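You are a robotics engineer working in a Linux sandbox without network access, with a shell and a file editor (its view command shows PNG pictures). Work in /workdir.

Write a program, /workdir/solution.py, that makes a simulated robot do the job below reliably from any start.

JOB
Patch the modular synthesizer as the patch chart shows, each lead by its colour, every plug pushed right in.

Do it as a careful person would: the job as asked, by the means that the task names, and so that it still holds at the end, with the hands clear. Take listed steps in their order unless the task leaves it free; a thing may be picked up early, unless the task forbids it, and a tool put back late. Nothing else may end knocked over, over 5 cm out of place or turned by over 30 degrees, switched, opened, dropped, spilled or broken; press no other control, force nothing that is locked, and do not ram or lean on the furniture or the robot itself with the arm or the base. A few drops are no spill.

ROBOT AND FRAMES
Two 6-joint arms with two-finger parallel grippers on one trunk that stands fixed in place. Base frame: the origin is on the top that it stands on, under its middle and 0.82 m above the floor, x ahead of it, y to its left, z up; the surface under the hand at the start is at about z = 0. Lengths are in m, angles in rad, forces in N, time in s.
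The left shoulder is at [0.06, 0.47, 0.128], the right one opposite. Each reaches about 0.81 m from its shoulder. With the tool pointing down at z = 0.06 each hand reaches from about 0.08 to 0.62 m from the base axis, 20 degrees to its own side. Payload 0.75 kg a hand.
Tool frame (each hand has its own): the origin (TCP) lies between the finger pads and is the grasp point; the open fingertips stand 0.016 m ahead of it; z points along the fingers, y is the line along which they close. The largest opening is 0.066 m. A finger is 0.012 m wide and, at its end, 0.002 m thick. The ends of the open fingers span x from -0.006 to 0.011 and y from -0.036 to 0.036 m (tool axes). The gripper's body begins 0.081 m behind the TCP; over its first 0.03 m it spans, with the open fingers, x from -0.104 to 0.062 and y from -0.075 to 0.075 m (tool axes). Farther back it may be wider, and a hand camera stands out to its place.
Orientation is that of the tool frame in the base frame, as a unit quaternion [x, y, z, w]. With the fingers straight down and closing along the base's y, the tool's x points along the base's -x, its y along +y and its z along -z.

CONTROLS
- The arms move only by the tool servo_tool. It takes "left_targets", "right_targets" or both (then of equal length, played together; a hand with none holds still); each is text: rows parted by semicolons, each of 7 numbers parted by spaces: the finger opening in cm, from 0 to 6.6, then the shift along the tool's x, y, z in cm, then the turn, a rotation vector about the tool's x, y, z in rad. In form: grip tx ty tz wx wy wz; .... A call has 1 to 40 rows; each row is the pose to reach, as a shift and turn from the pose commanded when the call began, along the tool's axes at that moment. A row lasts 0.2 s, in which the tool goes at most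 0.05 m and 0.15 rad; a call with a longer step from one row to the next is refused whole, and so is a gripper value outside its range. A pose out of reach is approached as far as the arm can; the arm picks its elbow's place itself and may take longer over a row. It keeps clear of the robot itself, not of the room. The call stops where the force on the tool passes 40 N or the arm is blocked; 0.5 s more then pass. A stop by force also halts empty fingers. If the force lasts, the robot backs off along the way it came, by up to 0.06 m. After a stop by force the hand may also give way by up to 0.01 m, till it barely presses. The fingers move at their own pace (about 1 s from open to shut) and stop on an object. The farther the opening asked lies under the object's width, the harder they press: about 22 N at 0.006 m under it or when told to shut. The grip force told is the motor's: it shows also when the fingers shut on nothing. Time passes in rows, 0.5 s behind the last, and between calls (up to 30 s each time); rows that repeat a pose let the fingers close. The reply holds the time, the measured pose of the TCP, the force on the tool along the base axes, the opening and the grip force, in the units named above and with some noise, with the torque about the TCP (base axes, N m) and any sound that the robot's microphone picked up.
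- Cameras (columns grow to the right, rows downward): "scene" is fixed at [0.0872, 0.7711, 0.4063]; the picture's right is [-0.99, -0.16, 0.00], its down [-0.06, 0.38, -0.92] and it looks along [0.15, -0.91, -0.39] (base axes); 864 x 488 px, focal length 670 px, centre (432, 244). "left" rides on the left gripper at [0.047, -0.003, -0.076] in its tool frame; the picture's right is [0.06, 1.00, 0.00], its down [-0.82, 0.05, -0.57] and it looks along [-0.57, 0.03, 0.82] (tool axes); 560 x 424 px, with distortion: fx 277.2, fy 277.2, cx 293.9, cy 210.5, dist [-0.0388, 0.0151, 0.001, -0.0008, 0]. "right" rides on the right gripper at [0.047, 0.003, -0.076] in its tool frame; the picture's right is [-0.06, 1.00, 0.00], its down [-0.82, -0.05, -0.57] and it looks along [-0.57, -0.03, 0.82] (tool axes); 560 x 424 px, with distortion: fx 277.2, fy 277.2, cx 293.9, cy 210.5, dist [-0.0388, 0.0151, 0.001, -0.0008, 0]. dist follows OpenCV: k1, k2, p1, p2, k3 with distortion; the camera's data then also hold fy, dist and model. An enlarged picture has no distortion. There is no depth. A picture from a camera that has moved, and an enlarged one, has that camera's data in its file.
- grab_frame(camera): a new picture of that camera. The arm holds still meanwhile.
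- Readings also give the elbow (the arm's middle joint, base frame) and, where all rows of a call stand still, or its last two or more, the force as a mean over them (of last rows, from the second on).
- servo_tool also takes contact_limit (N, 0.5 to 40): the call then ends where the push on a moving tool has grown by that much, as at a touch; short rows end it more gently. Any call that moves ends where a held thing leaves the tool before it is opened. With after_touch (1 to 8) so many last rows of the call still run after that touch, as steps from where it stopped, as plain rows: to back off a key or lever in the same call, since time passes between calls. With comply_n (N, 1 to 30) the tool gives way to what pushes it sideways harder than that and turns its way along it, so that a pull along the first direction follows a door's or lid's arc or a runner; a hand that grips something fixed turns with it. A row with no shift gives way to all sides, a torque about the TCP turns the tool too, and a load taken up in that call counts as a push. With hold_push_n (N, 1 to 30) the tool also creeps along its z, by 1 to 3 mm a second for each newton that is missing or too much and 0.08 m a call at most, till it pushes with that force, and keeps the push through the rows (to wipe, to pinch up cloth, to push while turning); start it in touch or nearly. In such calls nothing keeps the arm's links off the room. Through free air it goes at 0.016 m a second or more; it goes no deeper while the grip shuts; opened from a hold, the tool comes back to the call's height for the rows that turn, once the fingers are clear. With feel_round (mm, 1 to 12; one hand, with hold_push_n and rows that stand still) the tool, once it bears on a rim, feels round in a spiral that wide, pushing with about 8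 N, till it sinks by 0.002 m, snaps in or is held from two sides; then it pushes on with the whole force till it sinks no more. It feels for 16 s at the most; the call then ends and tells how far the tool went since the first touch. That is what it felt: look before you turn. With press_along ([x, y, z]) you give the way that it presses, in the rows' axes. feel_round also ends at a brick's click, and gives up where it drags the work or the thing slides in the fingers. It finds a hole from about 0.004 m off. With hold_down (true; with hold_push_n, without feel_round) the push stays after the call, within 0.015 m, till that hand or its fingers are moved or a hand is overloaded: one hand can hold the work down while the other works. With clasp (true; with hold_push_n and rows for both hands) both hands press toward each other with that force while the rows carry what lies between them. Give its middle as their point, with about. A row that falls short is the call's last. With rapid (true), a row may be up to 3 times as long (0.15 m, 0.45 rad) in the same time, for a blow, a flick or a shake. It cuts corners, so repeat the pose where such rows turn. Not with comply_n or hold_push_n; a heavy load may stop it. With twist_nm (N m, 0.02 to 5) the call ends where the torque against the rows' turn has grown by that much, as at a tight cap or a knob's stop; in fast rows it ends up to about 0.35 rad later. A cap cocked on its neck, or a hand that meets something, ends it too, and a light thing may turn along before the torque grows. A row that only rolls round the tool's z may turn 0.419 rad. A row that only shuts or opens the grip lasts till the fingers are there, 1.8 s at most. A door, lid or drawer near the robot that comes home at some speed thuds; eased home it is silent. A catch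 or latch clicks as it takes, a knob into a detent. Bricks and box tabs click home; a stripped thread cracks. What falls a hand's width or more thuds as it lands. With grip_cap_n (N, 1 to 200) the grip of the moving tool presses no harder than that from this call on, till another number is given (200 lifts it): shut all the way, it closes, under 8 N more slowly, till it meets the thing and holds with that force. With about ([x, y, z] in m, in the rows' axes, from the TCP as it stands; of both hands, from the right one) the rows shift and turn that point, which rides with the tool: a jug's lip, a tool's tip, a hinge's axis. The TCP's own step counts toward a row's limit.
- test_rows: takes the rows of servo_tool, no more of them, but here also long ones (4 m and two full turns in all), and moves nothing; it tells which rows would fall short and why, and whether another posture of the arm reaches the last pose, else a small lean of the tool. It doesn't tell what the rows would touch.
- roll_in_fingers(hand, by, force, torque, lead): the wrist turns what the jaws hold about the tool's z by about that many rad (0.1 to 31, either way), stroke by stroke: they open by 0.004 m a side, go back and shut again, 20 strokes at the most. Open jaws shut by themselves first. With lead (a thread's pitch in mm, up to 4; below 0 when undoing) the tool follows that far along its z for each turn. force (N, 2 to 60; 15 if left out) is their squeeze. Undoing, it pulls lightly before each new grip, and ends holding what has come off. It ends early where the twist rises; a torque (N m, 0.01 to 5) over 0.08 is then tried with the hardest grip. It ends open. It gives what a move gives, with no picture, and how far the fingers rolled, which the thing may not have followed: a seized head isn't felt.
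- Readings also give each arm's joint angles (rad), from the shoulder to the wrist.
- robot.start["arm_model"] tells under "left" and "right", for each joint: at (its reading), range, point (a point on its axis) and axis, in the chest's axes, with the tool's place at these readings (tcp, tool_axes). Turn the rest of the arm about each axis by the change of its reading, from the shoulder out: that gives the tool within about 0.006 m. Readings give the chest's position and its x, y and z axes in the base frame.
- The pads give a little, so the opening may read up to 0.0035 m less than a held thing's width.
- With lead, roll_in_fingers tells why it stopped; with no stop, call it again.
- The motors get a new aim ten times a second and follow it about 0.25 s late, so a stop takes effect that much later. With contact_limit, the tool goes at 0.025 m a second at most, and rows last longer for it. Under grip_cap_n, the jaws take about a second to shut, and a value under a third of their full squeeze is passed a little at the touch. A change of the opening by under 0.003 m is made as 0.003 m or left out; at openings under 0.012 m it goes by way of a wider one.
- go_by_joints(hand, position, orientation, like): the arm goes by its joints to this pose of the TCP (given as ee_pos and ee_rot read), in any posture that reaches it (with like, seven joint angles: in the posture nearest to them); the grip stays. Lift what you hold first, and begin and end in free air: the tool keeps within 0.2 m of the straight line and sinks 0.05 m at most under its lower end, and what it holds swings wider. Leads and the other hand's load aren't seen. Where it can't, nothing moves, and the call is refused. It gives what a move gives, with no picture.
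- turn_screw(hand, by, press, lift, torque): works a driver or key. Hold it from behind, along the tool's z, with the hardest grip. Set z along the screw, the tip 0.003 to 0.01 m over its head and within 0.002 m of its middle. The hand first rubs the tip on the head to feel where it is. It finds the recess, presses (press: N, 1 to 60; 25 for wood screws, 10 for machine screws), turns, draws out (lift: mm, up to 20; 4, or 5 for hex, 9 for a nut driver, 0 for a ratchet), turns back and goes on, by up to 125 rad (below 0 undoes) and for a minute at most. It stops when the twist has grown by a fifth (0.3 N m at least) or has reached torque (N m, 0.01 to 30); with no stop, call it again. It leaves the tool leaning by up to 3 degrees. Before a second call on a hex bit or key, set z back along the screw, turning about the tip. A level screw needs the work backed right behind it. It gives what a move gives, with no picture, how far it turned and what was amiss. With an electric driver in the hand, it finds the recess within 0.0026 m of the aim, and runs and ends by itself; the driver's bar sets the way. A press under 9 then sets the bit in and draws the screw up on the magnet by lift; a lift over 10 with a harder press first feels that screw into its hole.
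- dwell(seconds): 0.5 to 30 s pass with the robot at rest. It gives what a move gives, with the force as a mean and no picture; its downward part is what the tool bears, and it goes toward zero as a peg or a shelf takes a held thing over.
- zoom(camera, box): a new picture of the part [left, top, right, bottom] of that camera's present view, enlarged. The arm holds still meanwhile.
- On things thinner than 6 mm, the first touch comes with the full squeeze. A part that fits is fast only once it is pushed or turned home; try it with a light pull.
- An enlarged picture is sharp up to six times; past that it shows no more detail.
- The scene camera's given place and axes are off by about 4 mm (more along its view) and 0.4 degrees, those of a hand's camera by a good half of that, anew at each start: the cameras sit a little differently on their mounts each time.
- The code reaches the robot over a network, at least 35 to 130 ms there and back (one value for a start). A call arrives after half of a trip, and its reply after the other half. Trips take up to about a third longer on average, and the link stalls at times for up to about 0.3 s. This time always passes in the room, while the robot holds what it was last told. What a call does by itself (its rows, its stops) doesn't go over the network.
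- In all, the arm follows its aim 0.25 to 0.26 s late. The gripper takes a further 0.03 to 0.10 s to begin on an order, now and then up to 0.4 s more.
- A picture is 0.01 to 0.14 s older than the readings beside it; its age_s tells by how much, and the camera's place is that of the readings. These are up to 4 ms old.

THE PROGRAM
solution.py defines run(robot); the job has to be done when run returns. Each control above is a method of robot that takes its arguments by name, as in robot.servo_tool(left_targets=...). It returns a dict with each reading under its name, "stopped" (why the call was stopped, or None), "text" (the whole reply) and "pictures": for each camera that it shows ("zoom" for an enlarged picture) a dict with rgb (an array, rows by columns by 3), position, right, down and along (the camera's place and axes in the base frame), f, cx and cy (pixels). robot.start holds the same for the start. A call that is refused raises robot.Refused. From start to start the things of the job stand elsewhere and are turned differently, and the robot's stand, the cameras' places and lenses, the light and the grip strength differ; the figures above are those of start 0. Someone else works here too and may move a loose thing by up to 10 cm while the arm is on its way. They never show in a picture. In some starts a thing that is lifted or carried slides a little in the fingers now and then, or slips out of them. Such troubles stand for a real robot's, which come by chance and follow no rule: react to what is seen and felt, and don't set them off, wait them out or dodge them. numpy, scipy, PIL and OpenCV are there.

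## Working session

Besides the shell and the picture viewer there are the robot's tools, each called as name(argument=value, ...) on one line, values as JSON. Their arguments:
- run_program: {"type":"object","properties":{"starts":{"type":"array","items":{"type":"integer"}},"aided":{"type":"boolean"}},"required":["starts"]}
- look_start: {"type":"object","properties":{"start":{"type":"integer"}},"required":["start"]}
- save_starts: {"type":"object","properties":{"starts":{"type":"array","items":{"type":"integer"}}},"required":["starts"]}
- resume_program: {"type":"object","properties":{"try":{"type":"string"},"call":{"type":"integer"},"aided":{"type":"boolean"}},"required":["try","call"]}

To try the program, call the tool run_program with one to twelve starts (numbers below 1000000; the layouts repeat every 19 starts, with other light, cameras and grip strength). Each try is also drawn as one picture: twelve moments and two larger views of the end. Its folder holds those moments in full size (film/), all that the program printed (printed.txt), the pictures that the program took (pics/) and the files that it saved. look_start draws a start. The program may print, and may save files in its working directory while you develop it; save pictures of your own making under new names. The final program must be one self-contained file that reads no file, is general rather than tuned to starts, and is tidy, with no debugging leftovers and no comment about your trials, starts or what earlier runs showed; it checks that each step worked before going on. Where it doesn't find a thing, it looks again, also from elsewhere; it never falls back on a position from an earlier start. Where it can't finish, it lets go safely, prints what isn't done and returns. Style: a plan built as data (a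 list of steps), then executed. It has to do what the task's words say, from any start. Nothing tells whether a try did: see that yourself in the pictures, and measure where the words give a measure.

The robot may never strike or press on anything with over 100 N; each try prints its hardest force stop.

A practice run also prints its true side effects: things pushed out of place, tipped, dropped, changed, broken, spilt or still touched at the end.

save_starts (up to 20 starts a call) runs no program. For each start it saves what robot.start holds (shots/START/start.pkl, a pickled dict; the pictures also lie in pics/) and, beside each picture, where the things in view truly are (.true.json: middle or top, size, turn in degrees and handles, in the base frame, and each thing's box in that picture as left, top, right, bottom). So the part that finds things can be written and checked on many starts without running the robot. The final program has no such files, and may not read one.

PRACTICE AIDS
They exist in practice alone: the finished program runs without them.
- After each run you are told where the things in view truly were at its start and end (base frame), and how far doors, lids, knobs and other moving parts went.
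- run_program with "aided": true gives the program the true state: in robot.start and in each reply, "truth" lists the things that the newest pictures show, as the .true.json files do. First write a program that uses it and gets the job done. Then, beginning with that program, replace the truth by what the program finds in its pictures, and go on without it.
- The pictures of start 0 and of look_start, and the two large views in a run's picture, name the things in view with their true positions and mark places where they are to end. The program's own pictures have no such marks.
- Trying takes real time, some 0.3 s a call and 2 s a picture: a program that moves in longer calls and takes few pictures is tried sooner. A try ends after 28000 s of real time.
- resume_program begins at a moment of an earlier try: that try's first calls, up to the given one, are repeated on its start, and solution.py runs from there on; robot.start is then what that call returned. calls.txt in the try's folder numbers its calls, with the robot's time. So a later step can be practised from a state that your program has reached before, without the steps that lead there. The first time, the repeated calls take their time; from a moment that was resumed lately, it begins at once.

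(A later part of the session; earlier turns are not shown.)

```bash
cd /workdir; cat src/g_job.py
```

```text
# ---------------------------------------------------------------- the job

STIFFNESS = np.array([200.0, 215.0, 230.0, 70.0, 60.0, 10.0])
HOME_WITHIN = 0.0011
TRIES = 8


class Lead:
    """A patch lead: its colour, its two jacks, and where a loose plug of it was last."""

    def __init__(self, colour, *jacks):
        self.colour, self.name, self.jacks, self.place = colour, name_of(colour), list(jacks), None


def passes_over(lead, jack):
    a, b = (JACKS[key] for key in lead.jacks)
    return norm(np.linspace(a, b, 20) - JACKS[jack]).min() < 0.02


def patch_of(centre, half):
    """A few points that span a level patch."""
    return centre + box(half[0] * np.linspace(-1, 1, 5), half[1] * np.linspace(-1, 1, 5), (0,))


class Job:
    def __init__(self, robot):
        self.link, self.room = Link(robot), Room()
        self.hands = left, right = [Hand(self.link, name) for name in HANDS]
        left.other, right.other = right, left
        for hand in self.hands:
            hand.parked = hand.chain.true_joints(np.array([0.3, 0.9 * hand.chain.shoulder[1], 0.25]), tool_axes(np.pi))
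        self.panel, self.chart, self.leads = None, None, []
        self.plugged, self.home = {}, set()

    # ---- moving and looking

    def go(self, hand, q, anchor=None):
        """Take a hand to a posture by a clear way; an empty other hand makes room if need be."""
        other = hand.other
        if hand.chain.room(q) < 0:
            raise Trouble(f"the {hand.name} hand can't reach that far")
        near = other.hold is None and hand_gap(hand, q, hand.opening(), (other.joints(), other.opening())) < 0.02
        path = None if near else self.room.route(hand, q, anchor)
        if path is None and other.hold is None and np.abs(other.joints() - other.parked).max() > 0.1:
            self.park(other)
            path = self.room.route(hand, q, anchor)
        if path is None:
            raise Trouble(f"the {hand.name} hand finds no clear way")
        hand.follow(path)
        hand.rest()

    def park(self, hand):
        path = self.room.route(hand, hand.parked)
        if path is None:
            raise Trouble(f"the {hand.name} hand finds no way out")
        hand.follow(path)

    def go_to_see(self, hands, points, distances, **wishes):
        """Take the best placed of some empty hands to where it sees these points."""
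        options = [(*self.room.viewpoint(hand, points, distances, **wishes), hand) for hand in hands]
        q, _, hand = min(options, key=lambda option: option[1])
        if q is None:
            raise Trouble(f"no hand can look at {np.round(points.mean(0), 2)}")
        hand.grip = WIDE
        self.go(hand, q)
        return hand

    def views_of(self, hands, points, distances, width=None, **wishes):
        """Pictures of some points, one after the other, each from a new side."""
        sights, middle = [], points.mean(0)
        while True:
            hand = self.go_to_see(hands, points, distances, unlike=sights, **wishes)
            view = hand.look(middle, width) if width else hand.look()
            sights.append(unit(middle - view.place))
            yield view

    def refurnish(self):
        self.room.furnish(self.panel, self.chart, self.plugged)
        stubs = [self.panel.jack(jack) + z * UP for jack in self.plugged for z in (0.045, 0.055, 0.065, 0.075)]
        self.room.cords = np.reshape(stubs, (-1, 3))

    def anchor(self, lead):
        """Where a lead's cord is fast, once one of its plugs is in."""
        for jack in lead.jacks:
            if jack in self.home:
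                return tail_of((self.panel.jack(jack), -UP))
        return None

    # ---- getting to know the place

    def calibrate(self):
        """Find the panel, and fit both arms' errors to views of it."""
        calibration = Calibration(dict(zip(HANDS, self.hands)))
        for hand in self.hands:
            hand.grip = WIDE
        for x, y in ((0.28, -0.06), (0.3, -0.18), (0.3, 0.06), (0.22, -0.1), (0.37, -0.1), (0.22, 0.06), (0.37, 0.06)):
            if calibration.add(self.go_to_see(self.hands, patch_of([x, y, PANEL_Z], (0.07, 0.21)), (0.28, 0.42)).look()):
                break
        else:
            raise Trouble("the synthesizer is not to be seen")
        self.room.furnish(calibration.panel, None, [])
        for hand in self.hands[::-1]:
            self.park(hand.other)
            good = 0
            for q in calibration.viewpoints(hand, 8):
                self.go(hand, q)
                good += calibration.add(hand.look())
            if good < 5:
                raise Trouble(f"the {hand.name} camera can't make out the panel")
        self.panel = calibration.panel
        self.refurnish()

    def read_chart(self):
        """Read the leads off the chart, which leans behind the synthesizer, until two views agree."""
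        frame, readings, patches = np.array([Y, unit([0.6, 0, 0.8]), unit([0.8, 0, -0.6])]), [], []
        middle, sights = self.panel.centre + [0.29, 0.0, 0.07], []
        for shift in (0.0, 0.0, 0.1, -0.1, 0.0, 0.05, -0.05, 0.17, -0.17):
            points = middle + box(np.linspace(-0.13, 0.13, 7) + shift * (not readings), (-0.05, 0, 0.05), (0,)) @ frame
            view = self.go_to_see(self.hands, points, (0.38, 0.46), along=frame[2], unlike=sights, apart=0.35).look()
            discs = chart_discs(view)
            patch = read_patch(view, discs) if discs else None
            if patch:
                ray = view.rays([np.mean(list(discs.values()), 0)])[0]
                middle = view.place + ray * ((middle - view.place) @ frame[2]) / (ray @ frame[2])
                sights.append(ray)
                readings.append((view, discs))
                patches.append([jacks for _, *jacks in patch])
                if patches.count(patches[-1]) >= 2:
                    self.chart, self.leads = chart_corners(readings), [Lead(*lead) for lead in patch]
                    return self.refurnish()
        raise Trouble("the chart can't be read")

    def zones(self):
        """The middles of the patches in which leads may lie."""
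        around = [(0, 0.23), (0, -0.23), (0, 0), (-0.15, 0.1), (-0.15, -0.1), (0.13, 0.1), (0.13, -0.1), (0, 0.38), (0, -0.38)]
        return self.panel.world(np.c_[around, np.full(len(around), 0.02 - PANEL_Z)])

    def survey(self):
        """See on which side each lead lies."""
        for middle in self.zones()[:2]:
            views = list(itertools.islice(self.views_of(self.hands, patch_of(middle, (0.14, 0.04)), (0.27, 0.36)), 2))
            for lead in self.leads:
                for plug in list(filter(self.is_loose, search_plugs(views, lead.colour, middle, 0.25)))[:1]:
                    lead.place = middle_of(plug)

    def find_panel(self):
        """Find the synthesizer again where it has been moved."""
        free = [hand for hand in self.hands if hand.hold is None]
        for view in itertools.islice(self.views_of(free, patch_of(self.panel.centre, HALF_CASE + 0.03), (0.33, 0.42)), 4):
            panel = refine_panel(view, guess_panel(view, self.panel))
            if panel:
                self.panel = panel
                return self.refurnish()
        raise Trouble("the synthesizer is not to be seen")

    def check_panel(self, hand):
        """Make sure that the synthesizer is still in its place."""
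        before, panel = self.panel, refine_panel(hand.look(), self.panel)
        if panel is None:
            self.find_panel()
            return False
        if norm(panel.world(GRID) - before.world(GRID)).max() > 0.004:
            self.panel = panel
            self.refurnish()
        return True

    # ---- taking a plug

    def locate(self, lead):
        """The loose plugs of a lead."""
        anchor = self.anchor(lead)
        places = [] if lead.place is None else [lead.place]
        if anchor is not None:
            way = (anchor - places[0]) * [1, 1, 0] if places else 0 * UP
            places = [place + unit(way) * beyond(norm(way), 0.17) for place in places] + [anchor * [1, 1, 0.4]]
        zones = self.zones()
        places += list(zones[np.argsort(norm(zones - places[0]))] if places else zones)
        for place in places:
            views = []
            for view in itertools.islice(self.views_of(self.hands, patch_of(place, (0.07, 0.07)), (0.24, 0.34)), 3):
                views.append(view)
                plugs = search_plugs(views, lead.colour, place, 0.25) if len(views) > 1 else []
                plugs = [plug for plug in plugs if self.is_loose(plug)]
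                if plugs:
                    return plugs[:2]
        raise Trouble(f"no loose {lead.name} plug is to be seen")

    def is_loose(self, plug):
        """Whether a plug seen there is neither in a jack nor a mark on the chart."""
        middle = middle_of(plug)
        return (middle[2] > 0.003 and Body([self.chart]).distance(middle) > 0.002
                and all(norm(middle - self.panel.jack(jack) - z * UP) > 0.0095
                        for jack in self.plugged for z in (0.012, 0.024, 0.036)))

    def setting_costs(self, lead, jack):
        hold, place = hold_at(UPRIGHT, ON_BARREL), self.panel.jack(jack)
        return {hand.name: self.room.plan_setting(hand, hold, place, self.cord_goal(lead))[1] for hand in self.hands}

    def cord_goal(self, lead):
        anchor = self.anchor(lead)
        return lead.place if anchor is None else anchor

    def pick_up(self, lead, jack):
        """Take a loose plug of a lead; returns the hand that holds it and the hand that is to set it."""
        plugs = self.locate(lead)
        lead.place = middle_of(plugs[0])
        costs = self.setting_costs(lead, jack)
        grasps = [self.room.plan_grasp(hand, plug, costs) for hand in self.hands for plug in plugs]
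        grasp = min(filter(None, grasps), key=lambda grasp: grasp.cost, default=None)
        if grasp is None:
            raise Trouble(f"the {lead.name} plug lies where no hand can take it")
        hand, lead.place, above = grasp.hand, middle_of(grasp.plug), backed(grasp.pose, 0.05)
        self.go_to_see([hand], along_plug(grasp.plug), (0.15, 0.26), unlike=[unit(lead.place - hand.camera_at(*above)[0])],
                       apart=0.6)
        views = [hand.look(lead.place, 0.1)]
        hand.grip = AJAR
        self.go(hand, hand.chain.true_joints(*above))
        views.append(hand.look(lead.place, 0.1))
        plug = measure_plug(views, lead.colour, grasp.plug)
        if plug is None:
            raise Trouble(f"the {lead.name} plug is no longer where it was seen")
        grasp = self.room.plan_grasp(hand, plug, costs)
        if grasp is None:
            raise Trouble(f"the {hand.name} hand can't take the {lead.name} plug")
        hand.grip = grasp.opening
        self.go(hand, hand.chain.true_joints(*backed(grasp.pose, 0.04)))
        self.close_on(hand, grasp.hold, grasp.pose)
        p, rot = hand.pose()
        hand.move(*backed((p + 0.02 * UP, rot), 0.03))
        self.check_held(hand)
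        return hand, grasp.setter

    def close_on(self, hand, hold, pose):
        """Go in along the fingers and grip a plug."""
        hand.move(*backed(pose, 0.009))
        hand.settle(*backed(pose, 0.009), 0.0015, PAD, 2)
        hand.move(*pose, pace=0.004)
        hand.settle(*pose, 0.0007, PAD, 3)
        hand.rest()
        hand.set_grip(0.0)
        self.check_held(hand)
        hand.hold = hold

    def check_held(self, hand):
        if not hand.grips_plug():
            raise Trouble(f"the {hand.name} hand has no plug in its fingers")

    def fit_held(self, hand, lead, views):
        """Measure the plug in a hand, as the first of the views places it."""
        pose = next((view.tcp, view.tool_axes) for view in views if view.hand is hand)
        plug = measure_plug(views, lead.colour, to_world(pose, hand.hold))
        if plug is None:
            raise Trouble(f"the {lead.name} plug can't be made out in the {hand.name} hand")
        hand.hold = to_tool(pose, plug)
        return plug

    def hand_over(self, giver, setter, lead, jack):
        """Pass the plug to the other hand, in the hold that leads soonest to the setter's upright one."""
        taker, anchor = giver.other, self.anchor(lead)
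        choices = [[(hold_at(slant, behind), cost) for slant, cost in ((np.pi / 2, 0.1), (-np.pi / 2, 0.0), (-2.1, 0.2))]
                   for behind in (ON_PIN, ON_FRONT)]
        if taker is setter:
            choices.insert(0, [(hold_at(UPRIGHT, ON_BARREL), 0.0), (hold_at(UPRIGHT, ON_REAR), 0.7)])
        meetings = (self.room.plan_meeting(giver, holds, lead.place, self.panel.jack(jack), anchor) for holds in choices)
        meeting = next(filter(None, meetings), None)
        if meeting is None:
            raise Trouble("the hands find no way to meet")
        q, pose, hold = meeting
        self.go(giver, q, anchor)
        self.check_held(giver)
        taker.grip = AJAR
        self.go(taker, taker.chain.true_joints(*backed(pose, 0.06)))
        taker.move(*backed(pose, 0.03))
        taker.rest()
        middle = middle_of(to_world(giver.pose(), giver.hold))
        plug = self.fit_held(giver, lead, [eye.look(middle, 0.08) for eye in (taker, giver)])
        pose = aim(plug, hold, pose[1], 0.05)
        if gripper(AJAR).gap(pose, gripper(giver.opening()), giver.pose()) < -0.001:
            raise Trouble("the plug has shifted in the fingers")
        self.close_on(taker, hold, pose)
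        self.let_go(giver, AJAR, 0.055)
        self.check_held(taker)
        return taker

    def let_go(self, hand, opening, way):
        hand.set_grip(opening)
        hand.hold = None
        hand.move(*backed(hand.pose(), way))
        hand.rest()

    # ---- setting a plug

    def jack_views(self, hand, jack):
        """Both cameras' views of a jack, made to agree, and the jack's place as this hand sees it."""
        place = self.panel.jack(jack)
        views, shifts = [eye.look(place + 0.017 * UP, 0.1) for eye in (hand, hand.other)], []
        for view in views:
            rings = self.panel.rings(view, 0.0025)
            rings = {jack: rings[jack]} if jack in rings else rings
            shifts.append(np.median([view.on_level([pixel], PANEL_Z)[0] - self.panel.jack(key)
                                     for key, pixel in rings.items()], 0) if rings else None)
        known = [shift for shift in shifts if shift is not None]
        if len(known) == 2:
            views[1].place = views[1].place + known[0] - known[1]
        return views, place + (known[0] if known else 0.0)

    def set_plug(self, hand, lead, jack):
        """Bring an upright plug over its jack and push it home."""
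        watcher = hand.other
        for _ in range(3):
            place = self.panel.jack(jack)
            pose, _ = self.room.plan_setting(hand, hand.hold, place, self.cord_goal(lead))
            if pose is None:
                raise Trouble(f"the {hand.name} hand can't reach jack {jack}")
            p, rot = pose
            self.go(hand, hand.chain.true_joints(p + 0.07 * UP, rot), self.anchor(lead))
            self.check_held(hand)
            self.watch(hand, pose, place)
            if self.check_panel(watcher) and norm(self.panel.jack(jack) - place) < 0.004:
                break
        else:
            raise Trouble("the synthesizer is not where it was")
        for _ in range(4):
            hand.move(p + 0.02 * UP, rot, pace=0.015)
            hand.settle(p + 0.02 * UP, rot, 0.003, hand.hold[0], 2)
            hand.rest()
            self.check_held(hand)
            views, place = self.jack_views(hand, jack)
            self.fit_held(hand, lead, views)
            if not is_upright(hand.hold):
                hand.move(p + 0.07 * UP, rot)
                raise Trouble("the plug has shifted in the fingers")
            p, rot = aim((place, -UP), hand.hold, rot)
            if self.enter(hand, p, rot):
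                return self.push_home(hand, lead, jack, place, rot)
        hand.move(p + 0.07 * UP, rot)
        raise Trouble(f"the pin doesn't find jack {jack}")

    def watch(self, hand, pose, place):
        """Place the other hand's camera so that it sees a plug go into its jack."""
        p, rot = pose
        postures = hand.chain.true_joints(np.array([p + 0.02 * UP, p, p + 0.07 * UP, backed(pose, 0.05)[0]]), rot)
        points = np.vstack([along_plug((place + 0.02 * UP, -UP)), along_plug((place, -UP))[:3]])
        level = unit((place - hand.other.chain.shoulder) * [1, 1, 0])
        self.go_to_see([hand.other], points, (0.17, 0.36), along=unit(level - 0.9 * UP), apart=1.0,
                       unlike=[unit(place + 0.03 * UP - hand.camera_at(p + 0.02 * UP, rot)[0])], other=(postures, 0.012))

    def height(self, hand, p, rot):
        """How far the plug in a hand is above where the pose (p, rot) has it."""
        return (to_world(hand.pose(), hand.hold)[0] - to_world((p, rot), hand.hold)[0])[2]

    def enter(self, hand, p, rot):
        """Slip the pin into the jack with a light push; tells whether it is in.

        The joints stick and slip, so the pin is aimed over and over until it stops on the arc
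        along which the shoulder will take it to the hole.
        """
        tip = hand.hold[0] + PIN * hand.hold[1]
        for within in np.linspace(0.0003, 0.0008, 14):
            now, axes = hand.pose()
            off, arc = now + axes @ tip - p - rot @ tip - PIN * UP, hand.chain.jacobian(hand.joints(), tip)[:, 1]
            if norm(off - arc * off[2] / arc[2]) < within and -0.0005 < off[2] < 0.0065:
                break
            hand.move(p + PIN * UP + arc * np.clip(off[2], 0.002, 0.0045) / arc[2], rot, pace=0.003)
        hand.sink(off[2] + 0.004, tip)
        if self.height(hand, p, rot) > 0.0105:
            self.push(hand, p, rot, (2, 4))
        if self.height(hand, p, rot) > 0.0112:
            return False
        hand.way = np.sign(hand.chain.true_joints(p, rot) - hand.chain.true_joints(p + PIN * UP, rot)) * [0, 1, 1, 1, 1, 1]
        return True

    def push(self, hand, p, rot, forces):
        """Push straight down.  The soft joints would push askew, so each is wound up by its share."""
        pad, side = hand.hold[0] - hand.hold[1] * slant_and_behind(hand.hold)[1], np.zeros(3)
        for force in forces:
            q = hand.chain.true_joints(p + beyond(self.height(hand, p, rot), 0.003) * UP, rot)
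            wind = hand.chain.jacobian(q, hand.hold[0]).T @ (side - force * UP) / STIFFNESS
            hand.servo([hand.chain.read_pose(q + hand.lead[:, 0] + hand.lead[:, 1] * hand.way + wind)] * 3)
            now, axes = hand.pose()
            side[:2] -= 600 * (now + axes @ pad - p - rot @ pad)[:2]
            if force >= 8 and self.height(hand, p, rot) < 0.0:
                break

    def push_home(self, hand, lead, jack, place, rot):
        """Push a plug that is in its jack until it is seen to be home, and let it go."""
        self.plugged[jack] = lead
        for forces in ((2, 5, 8, 10, 12, 14, 15), (5, 9, 12, 15, 17), (6, 10, 14, 17, 20)):
            self.push(hand, *aim((place, -UP), hand.hold, rot), forces)
            hand.rest()
            views, _ = self.jack_views(hand, jack)
            plug = self.fit_held(hand, lead, views)
            if plug[0][2] < PANEL_Z + HOME_WITHIN or slant_and_behind(hand.hold)[1] < 0.007:
                break
        self.let_go(hand, 0.019, 0.04)
        self.refurnish()
        views, _ = self.jack_views(hand, jack)
        hand.move(hand.pose()[0] + 0.03 * UP, rot)
        self.judge(lead, jack, measure_plug(views, lead.colour, (plug[0], -UP)))

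    def judge(self, lead, jack, plug):
        """Note whether a plug as measured is home in its jack."""
        off = None if plug is None else plug[0] - self.panel.jack(jack)
        if off is None or norm(off[:2]) > 0.003 or off[2] > HOME_WITHIN:
            raise Trouble(f"the {lead.name} plug is not seen to be home in jack {jack}")
        self.home.add(jack)

    def press_again(self, lead, jack):
        """Look at a jack in which a plug was left, and push that home if it stands out."""
        place = self.panel.jack(jack)
        level, views, plug = -np.sign(place[1]) * Y, [], None
        for view in itertools.islice(self.views_of(self.hands, along_plug((place, -UP)), (0.17, 0.3), 0.1,
                                                   along=unit(level - UP), apart=0.8), 4):
            views.append(view)
            plug = measure_plug(views, lead.colour, (place + 0.002 * UP, -UP)) if len(views) > 1 else None
            if plug is not None:
                break
        if plug is None or norm((plug[0] - place)[:2]) > 0.004:
            self.plugged.pop(jack)
            self.find_panel()
            raise Trouble(f"jack {jack} has no plug in it")
        if plug[0][2] < PANEL_Z + HOME_WITHIN:
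            return self.judge(lead, jack, plug)
        hold, plug = hold_at(UPRIGHT, ON_BARREL), (plug[0], -UP)
        self.room.furnish(self.panel, self.chart, set(self.plugged) - {jack})
        options = [(*self.room.plan_setting(hand, hold, place, self.cord_goal(lead)), hand) for hand in self.hands]
        pose, _, hand = min(options, key=lambda option: option[1])
        if pose is None:
            raise Trouble(f"no hand can reach jack {jack}")
        hand.grip = AJAR
        self.go(hand, hand.chain.true_joints(*backed(pose, 0.05)))
        self.watch(hand, pose, place)
        self.close_on(hand, hold, aim(plug, hold, pose[1]))
        views, place = self.jack_views(hand, jack)
        self.fit_held(hand, lead, views)
        self.push_home(hand, lead, jack, place, pose[1])

    def lay_down(self, hand, lead):
        """Put the plug in a hand down on a free spot near by, and let it go."""
        n, rng, anchor = 4000, self.room.rng, self.anchor(lead)
        rot = tool_axes(rng.uniform(-np.pi, np.pi, n), rng.uniform(-0.9, 0.9, n))
        p = hand.pose()[0] * [1, 1, 0] + rng.uniform([-0.2, -0.25, 0.02], [0.2, 0.25, 0.06], (n, 3))
        plug, q = to_world((p, rot), hand.hold), hand.chain.true_joints(p, rot)
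        lowest = np.minimum(plug[0] + PIN * plug[1], plug[0] - (BARREL + RELIEF) * plug[1])[:, 2]
        costs = (strain(hand, q) + unless(lowest > MAT_Z + 0.005) + 40 * middle_of(plug)[:, 2] + 3 * norm(p - lead.place)
                 + (0.0 if anchor is None else 60 * beyond(norm(tail_of(plug) - anchor), CORD - 0.12)))
        i, _ = cheapest(costs, lambda i: unless(self.room.gap(hand, q[i], AJAR, -0.02) > 0.025)
                        + unless(self.room.gap(hand, q[i], AJAR) > 0.002), 600)
        if i is not None:
            self.go(hand, q[i], anchor)
        lead.place = hand.pose()[0]
        self.let_go(hand, AJAR, 0.04)

    def recover(self, lead, jack, give_up):
        """After trouble, part the hands.  One keeps a loose plug, or lays it down if `give_up`."""
        keeper = next((hand for hand in self.hands if hand.hold and hand.grips_plug() and jack not in self.plugged), None)
        for hand in self.hands:
            if hand is keeper:
                continue
            if hand.hold and keeper is None:
                lead.place = hand.pose()[0] * [1, 1, 0] + 0.03 * UP
            if hand.grip < WIDE:
                self.let_go(hand, max(hand.grip, 0.019), 0.04)
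        self.refurnish()
        if keeper and give_up:
            self.lay_down(keeper, lead)

    def plug_in(self, lead, jack):
        """Get a plug of a lead home in a jack."""
        setter, failures = None, 0
        for attempt in range(TRIES):
            try:
                if attempt:
                    self.recover(lead, jack, failures >= 3)
                if jack in self.plugged:
                    return self.press_again(lead, jack)
                hand = next((hand for hand in self.hands if hand.hold), None)
                if hand is None:
                    failures = 0
                    hand, setter = self.pick_up(lead, jack)
                for _ in range(4):
                    if hand is setter and is_upright(hand.hold):
                        return self.set_plug(hand, lead, jack)
                    hand = self.hand_over(hand, setter, lead, jack)
                raise Trouble("the plug doesn't come upright")
            except Trouble as trouble:
                say(f"{lead.name} lead, jack {jack}: {trouble}; trying again")
                failures += 1
        self.recover(lead, jack, True)
        raise Trouble(f"the {lead.name} lead is not home in jack {jack}")

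    def withdraw(self):
        """Take both hands clear."""
        for hand in self.hands:
            self.park(hand)

    # ---- the plan

    def patch_steps(self):
        """Leads that would lie over other leads' jacks come last; of each, the nearer jack first."""
        steps, left = [], list(self.leads)
        while left:
            lead = min(left, key=lambda lead: (
                sum(passes_over(lead, jack) for other in left if other is not lead for jack in other.jacks),
                0.0 if lead.place is None else -min(norm(self.panel.jack(jack) - lead.place) for jack in lead.jacks)))
            left.remove(lead)
            if lead.place is not None:
                lead.jacks.sort(key=lambda jack: norm(self.panel.jack(jack) - lead.place))
            steps += [("plug_in", lead, jack) for jack in lead.jacks]
        return steps


def execute(job, plan):
    for action, *arguments in plan:
        getattr(job, action)(*arguments)


def run(robot):
    job = Job(robot)
    execute(job, [("calibrate",), ("read_chart",), ("survey",)])
    execute(job, job.patch_steps() + [("withdraw",)])
```

```bash
cd /workdir; cat src/d_plug.py; cat dev/cords.py dev/an9.py
```

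```text
# ---------------------------------------------------------------- seeing plugs

# A plug's pose is a pair: the middle of its shoulder, where the pin leaves the barrel, and the
# way its pin points.
PIN, BARREL, RELIEF, PIN_RADIUS, BARREL_RADIUS = 0.0137, 0.024, 0.0095, 0.00175, 0.005
FLANK = np.r_[np.c_[np.linspace(0.001, 0.022, 15), np.full(15, BARREL_RADIUS)],
              np.c_[np.linspace(0.0255, 0.0325, 6), np.linspace(0.0037, 0.0029, 6)]]
RIMS = [(0.0, BARREL_RADIUS, (0.1, 0.3, 0.45, 0.55, 0.65, 0.75, 0.85), 1),
        (BARREL, 0.0047, (0.9,), -1), (BARREL + RELIEF, 0.0028, (0.8,), -1)]


def middle_of(plug):
    return plug[0] - plug[1] * BARREL / 2


def to_world(pose, plug):
    return pose[0] + apply(pose[1], plug[0]), apply(pose[1], plug[1])


def to_tool(pose, plug):
    return (plug[0] - pose[0]) @ pose[1], plug[1] @ pose[1]


def chroma(rgb, white):
    """Colours as complex numbers: the angle is the hue and the length the saturation."""
    balanced = rgb / white * white.mean()
    arrow = balanced @ np.exp(2j * np.pi * np.arange(3) / 3)
    top = balanced.max(-1)
    return arrow / (np.abs(arrow) + 1e-6) * (top - balanced.min(-1)) / (top + 4)


def is_warm(colour):
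    """Whether a colour is among the reds and yellows, whose hues lie close together."""
    return -0.3 < np.angle(colour) < 1.2


def likeness(view, colour):
    """How much each pixel has of a colour: about 1 on a lead of that colour."""
    if not hasattr(view, "chroma"):
        smooth = cv2.GaussianBlur(view.rgb.astype(np.float32), (0, 0), 0.8)
        view.chroma, view.light = chroma(smooth, view.white), (smooth / view.white).max(2).astype(np.float32)
    ratio = view.chroma / colour
    tolerance = 0.2 if is_warm(colour) else 0.4 + 1.5 * beyond(0.35, view.light)
    return (np.minimum(np.abs(ratio), 1.1) * np.exp(-(np.angle(ratio) / tolerance) ** 4)).astype(np.float32)


def outline(plug, eye, flanks=FLANK, rims=RIMS):
    """Points on the outline of a plug as seen from `eye`, and the outward ways."""
    shoulder, axis = plug
    sight = unit(shoulder - eye)
    side, ahead, slant = unit(np.cross(axis, sight)), unit(axis - (axis @ sight) * sight), axis @ sight
    bulge = np.cross(side, axis) * np.sign(np.cross(side, axis) @ ahead + 1e-9)
    points = [shoulder - flanks[:, :1] * axis + sign * flanks[:, 1:] * side for sign in (1, -1)]
    ways = [np.tile(sign * side, (len(flanks), 1)) for sign in (1, -1)]
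    for back, radius, sines, sign in rims:
        sin = np.r_[sines, np.negative(sines)][:, None]
        cos = sign * np.sqrt(1 - sin ** 2)
        points.append(shoulder - back * axis + radius * (sin * side + cos * bulge))
        ways.append(sin * abs(slant) * side + cos * ahead)
    points, ways = np.vstack(points), np.vstack(ways)
    rays = unit(points - eye)
    return points, unit(ways - np.sum(ways * rays, 1, keepdims=True) * rays)


def pin_outline(plug, eye):
    """The same for the pin, as far as the barrel doesn't hide it."""
    slant = min(plug[1] @ unit(plug[0] - eye), 0.87)
    first = 0.001 + BARREL_RADIUS * max(slant, 0.0) / np.sqrt(1 - slant ** 2)
    flanks = np.c_[-np.linspace(first, PIN - 0.002, 9), np.full(9, PIN_RADIUS)]
    return outline(plug, eye, flanks, [(-PIN, 0.0008, (0.1, 0.3, 0.5), 1)])


def in_sight(view, points):
    """Which points lie in the picture and behind no part of either hand."""
    back = unit(view.place - points)
    seen = view.shows(view.project(points), 2)
    for pose, opening in view.hands:
        seen &= ~gripper(opening).blocks(into(pose, points + 0.001 * back), into(pose, view.place - 0.025 * back))
    return seen


def edges(view, image, points, ways, reach, either=False):
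    """How far outward of each point the image falls off (or changes `either` way), and how clearly."""
    if len(points) == 0:
        return np.zeros(0), np.zeros(0)
    steps = np.linspace(-reach, reach, 41)
    profile = ndimage.gaussian_filter1d(view.sample(image, points[:, None] + steps[:, None] * ways[:, None]), 1.5, axis=1)
    slope = np.gradient(profile, axis=1)
    fall = np.abs(slope) if either else np.maximum(-slope, 0)
    peak = np.argmax((np.sqrt(fall) if either else fall) * np.exp(-(steps / reach) ** 2), axis=1)
    near = np.abs(steps - steps[peak, None]) <= max(reach / 4, 0.0003)
    return (fall * near) @ steps / (np.sum(fall * near, 1) + 1e-9), np.abs(np.sum(slope * near, 1))


def fit_plug(views, colour, guess, doubt=(0.004, 0.15), reach=0.003, pin=False):
    """Fit a plug's outline to the views, starting from a guess that is off by about `doubt`.

    Returns the pose as the first view places it and, for each view, the shares of the outline in
    sight that were found: of the coloured part and, if asked for, of the pin.  The other cameras
    may be a little out of place.
    """
    parts = [(i, outline, likeness(view, colour)) for i, view in enumerate(views)]
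    if pin:
        parts += [(i, pin_outline, 4 * np.log(cv2.GaussianBlur(view.grey(), (0, 0), 1.0) + 10)) for i, view in enumerate(views)]
    size, plug, slack = 6 + 4 * len(views), guess, np.zeros((len(views), 4))
    spread = np.r_[np.repeat(doubt, 3), [1e-5, 1e-5, 1e-5, 0.0002], np.tile([0.0004, 0.0004, 0.0004, 0.0002], len(views) - 1)]
    for reach in (reach, reach, 0.6 * reach, 0.0012, 0.0008, 0.0008):
        centre, rows, found, owner = middle_of(plug), [], [], []
        for k, (i, shape, image) in enumerate(parts):
            points, ways = shape(plug, views[i].place)
            seen = in_sight(views[i], points)
            points, ways = points[seen], ways[seen]
            rows.append(np.zeros((len(points), size)))
            rows[-1][:, :6] = np.c_[ways, np.cross(points - centre, ways)]
            rows[-1][:, 6 + 4 * i:10 + 4 * i] = np.c_[ways, np.full(len(ways), shape is outline)]
            miss, clarity = edges(views[i], image, points + slack[i, :3], ways, reach, shape is pin_outline)
            found.append([miss + ways @ slack[i, :3], clarity])
            owner += [k] * len(points)
        rows, (misses, clarity), owner = np.vstack(rows), np.hstack(found), np.array(owner)
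        back = np.r_[middle_of(guess) - centre, np.cross(plug[1], guess[1]), np.zeros(size - 6)]
        weight = clear = (clarity > 0.2) * 1.0
        for scale in (reach / 2, reach / 4, reach / 6):
            info = rows.T @ (rows * weight[:, None]) / scale ** 2 + np.diag(spread ** -2.0)
            x = np.linalg.solve(info, rows.T @ (misses * weight) / scale ** 2 + back / spread ** 2)
            weight = clear / (1 + ((rows @ x - misses) / scale) ** 2) ** 2
        axis, slack = turn(x[3:6]) @ plug[1], x[6:].reshape(-1, 4)
        plug = centre + x[:3] + axis * BARREL / 2, axis
    good = clear * (np.abs(rows @ x - misses) < 0.0003)
    shares = [good[owner == k].sum() / max(np.sum(owner == k), 20) for k in range(len(parts))]
    return plug, np.reshape(shares, (-1, len(views)))


# Places on and beside a plug, as (behind the shoulder, aside), and what their colour counts for it.
PATTERN = np.array([(0.001 * back, 0.001 * side, weight) for backs, sides, weight in (
    ((2, 7, 12, 17, 22), (-3.3, 3.3), 0.07), ((12, 27, 31, 36), (0,), 0.075),
    ((2, 7, 12, 17, 22), (-7.5, 7.5), -0.06), ((29, 34), (-5.8, 5.8), -0.06), ((-5, -9), (-2.5, 0, 2.5), -0.07))
    for back in backs for side in sides])


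def plug_scores(views, images, middles, axes):
    """How well the two best views show plugs at these poses: up to 1."""
    scores = []
    for view, image in zip(views, images):
        sides = unit(np.cross(axes, middles - view.place))
        points = (middles[:, None] + (BARREL / 2 - PATTERN[:, :1]) * axes[:, None] + PATTERN[:, 1:2] * sides[:, None])
        scores.append(view.sample(image, points) @ PATTERN[:, 2])
    second, first = np.sort(scores, 0)[-2:]
    return 0.7 * second + 0.3 * first


def search_plugs(views, colour, near, within, least=0.7):
    """The poses at which two or more views show a plug of this colour near a point, best first."""
    rng, images, found = np.random.default_rng(0), [likeness(view, colour) for view in views], []
    ways = unit(rng.normal(size=(150, 3)) * [1, 1, 0.7])
    for view, image in zip(views, images):
        radius = BARREL_RADIUS * view.focal[0] / norm(near - view.place)
        thick = cv2.GaussianBlur(image, (0, 0), 0.9 * radius)
        peaks = np.argwhere((thick == ndimage.maximum_filter(thick, int(3 * radius) + 1)) & (thick > 0.36))
        for v, u in sorted(peaks, key=lambda peak: -thick[tuple(peak)])[:6]:
            line = view.place + np.arange(0.06, 0.6, 0.003)[:, None] * view.rays([[u, v]])
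            line = line[(line[:, 2] > 0.002) & (norm(line - near) < within)]
            if len(line):
                line = line[np.sort([w.sample(i, line[None])[0] for w, i in zip(views, images)], 0)[-2] > 0.3][:200]
            if len(line) == 0:
                continue
            middles, axes = np.repeat(line, len(ways), 0), np.tile(ways, (len(line), 1))
            for size in (1.0, 0.6, 0.35, 0.2, 0.0):
                scores = plug_scores(views, images, middles, axes)
                best = np.repeat(np.argsort(-scores)[:20], 40)
                middles = middles[best] + size * rng.normal(0, 0.003, (len(best), 3))
                axes = unit(axes[best] + size * rng.normal(0, 0.25, (len(best), 3)))
            found.append((scores.max(), (middles[0] + axes[0] * BARREL / 2, axes[0])))
    plugs = []
    for score, plug in sorted(found, key=lambda item: -item[0]):
        if score > least and all(norm(middle_of(plug) - middle_of(other)) > 0.011 for other in plugs):
            plugs.append(plug)
    return plugs


def measure_plug(views, colour, guess):
    """The exact pose of a plug that is about at `guess`; None if the views don't show one there."""
    def refined(start):
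        plug, shares = fit_plug(views, colour, fit_plug(views, colour, start, reach=0.004)[0])
        return plug, np.sort(shares[0])[-2:]

    plug, found = refined(guess)
    if found[0] < 0.55:
        for other, shares in map(refined, search_plugs(views, colour, middle_of(guess), 0.03, 0.55)[:2]):
            if shares[0] > 0.5 and shares.sum() > max(found.sum() + 0.2, 1.25):
                plug, found = other, shares
    return plug if found[0] > 0.25 and found[1] > 0.5 else None


def measure_pin(views, colour, guess):
    """The exact pose of a held plug whose pin stands out against the panel, and whether it is sure.

    The first view is the holder's own, which leaves the plug's distance and slant in doubt.
    """
    sight, tip = unit(guess[0] - views[0].place), guess[0] + PIN * guess[1]
    side, fits = unit(np.cross(guess[1], sight)), []
    for depth, tilt in itertools.product((0.0, -0.002, 0.002), (0.0, -0.1, 0.1)):
        axis = spin(side, tilt) @ guess[1]
        fits.append(fit_plug(views, colour, (tip + depth * sight - PIN * axis, axis), (0.003, 0.1), 0.0015, pin=True))
    plug, (barrel, pin) = max(fits, key=lambda fit: fit[1].sum())
    return plug, barrel[0] > 0.6 and np.any((pin[1:] > 0.65) & (barrel[1:] > 0.45)), barrel, pin
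def tint(rgb):
    return rgb @ np.exp(2j * np.pi * np.arange(3) / 3) / (rgb.max(-1) + 0.04)


def strands(view, colour):
    """The log odds, for each pixel, that a cord of this colour lies there over the pixels around it."""
    if not hasattr(view, "ground"):
        view.tint = tint(cv2.GaussianBlur(view.rgb.astype(np.float32), (0, 0), 0.7) / view.white)
        view.ground = tint(cv2.medianBlur(view.rgb, 25) / view.white)
        pixels = np.mgrid[2:view.size[0]:4, 2:view.size[1]:4].T
        free = in_sight(view, view.place + 0.3 * view.rays(pixels)).reshape(pixels.shape[:2])
        view.free = cv2.resize(free.astype(np.float32), view.rgb.shape[1::-1]) > 0.9
    share = (view.tint - view.ground) / (0.8 * colour - view.ground + 1e-6)
    tolerance = 0.33 if is_warm(colour) else 0.6
    share = np.clip(share.real, 0, 1) * np.exp(-(np.angle(share) / tolerance) ** 4) * (np.abs(colour - view.ground) > 0.2)
    return (view.free * np.log((0.1 + cv2.GaussianBlur(share, (0, 0), 1.0)) / 0.4)).astype(np.float32)

def is_warm(colour): return -0.3 < np.angle(colour) < 1.2

def trace_cord(views, colour, start, end=None, length=0.3):
    """Follow a cord from the top of a seated plug, up to that of its other one if that is seated too.

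    Returns points along it, and how well the views bear them out: above 0 if at all.
    """
    step, rng = 0.006, np.random.default_rng(0)
    images, count = [strands(view, colour) for view in views], round(length / step)
    paths, ways, scores = start[None, None], UP[None], np.zeros(1)
    for i in range(count):
        parents = np.repeat(np.arange(len(paths)), 16000 // len(paths))
        turned = unit(ways[parents] + rng.normal(0, 0.3, (len(parents), 3)) * rng.uniform(0.4, 1.5, (len(parents), 1)))
        points = paths[parents, -1] + step * turned
        gains = sum(view.sample(image, points[None])[0] for view, image in zip(views, images)) / len(views)
        totals = scores[parents] + gains - 1.5 * (1 - dot(turned, ways[parents])) - 300 * beyond(0.0, points[:, 2])
        if end is not None:
            left = step * (count - 1 - i)
            totals -= 100 * beyond(norm(points - end - min(left, 0.01) * UP), left - min(left, 0.01) + 0.004)
        order = np.argsort(-totals)
        cells = np.floor(np.c_[points / 0.005, turned / 0.6][order]) @ 200.0 ** np.arange(6)
        keep = order[np.sort(np.unique(cells, return_index=True)[1])[:1000]]
        paths, ways, scores = np.concatenate([paths[parents[keep]], points[keep, None]], 1), turned[keep], totals[keep]
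    return paths[0], scores[0] / count
exec(open('/workdir/dev/lib.py').read()); exec(open('/workdir/dev/cords.py').read())
import time
ims=[]; job=offline('021_start2',11)
def bgr(l): return cv2.cvtColor(np.uint8([[[np.degrees(np.angle(l.colour))%360/2,255,255]]]),cv2.COLOR_HSV2BGR)[0,0]
def tr(views,l,L):
    tops=[job.panel.jack(j)+(BARREL+RELIEF)*UP for j in l.jacks if j in job.plugged]
    return trace_cord(views,l.colour,*tops,length=L)
vs={n:V('022',n) for n in range(218,225)}
for L in (0.27,0.285,0.3,0.315,0.33): print(L,[round(tr(list(vs.values())[:5],l,L)[1],3) for l in job.leads])
for ns in ([218,219],[218,219,220],[220,221,222],[219,221,224]):
    t=time.time(); r=[tr([vs[n] for n in ns],l,0.3) for l in job.leads]; print(ns,time.time()-t,[(l.name,round(x[1],2),x[0][:,2].max().round(3)) for l,x in zip(job.leads,r)])
    for n in (218,223):
        v=vs[n]; im=cv2.resize((255*(v.rgb[:,:,::-1]/255.)**.75).astype(np.uint8),None,fx=2,fy=2)
        for l,(p,s) in zip(job.leads,r):
            for u in v.project(p): cv2.circle(im,tuple((u*2+.5).astype(int)),2,(bgr(l)*.6).tolist(),-1); cv2.circle(im,tuple((u*2+.5).astype(int)),3,(255,255,255),1)
        ims.append(im[150:750,320:840] if n==218 else im[:600,450:970])
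tile(ims,4)
```

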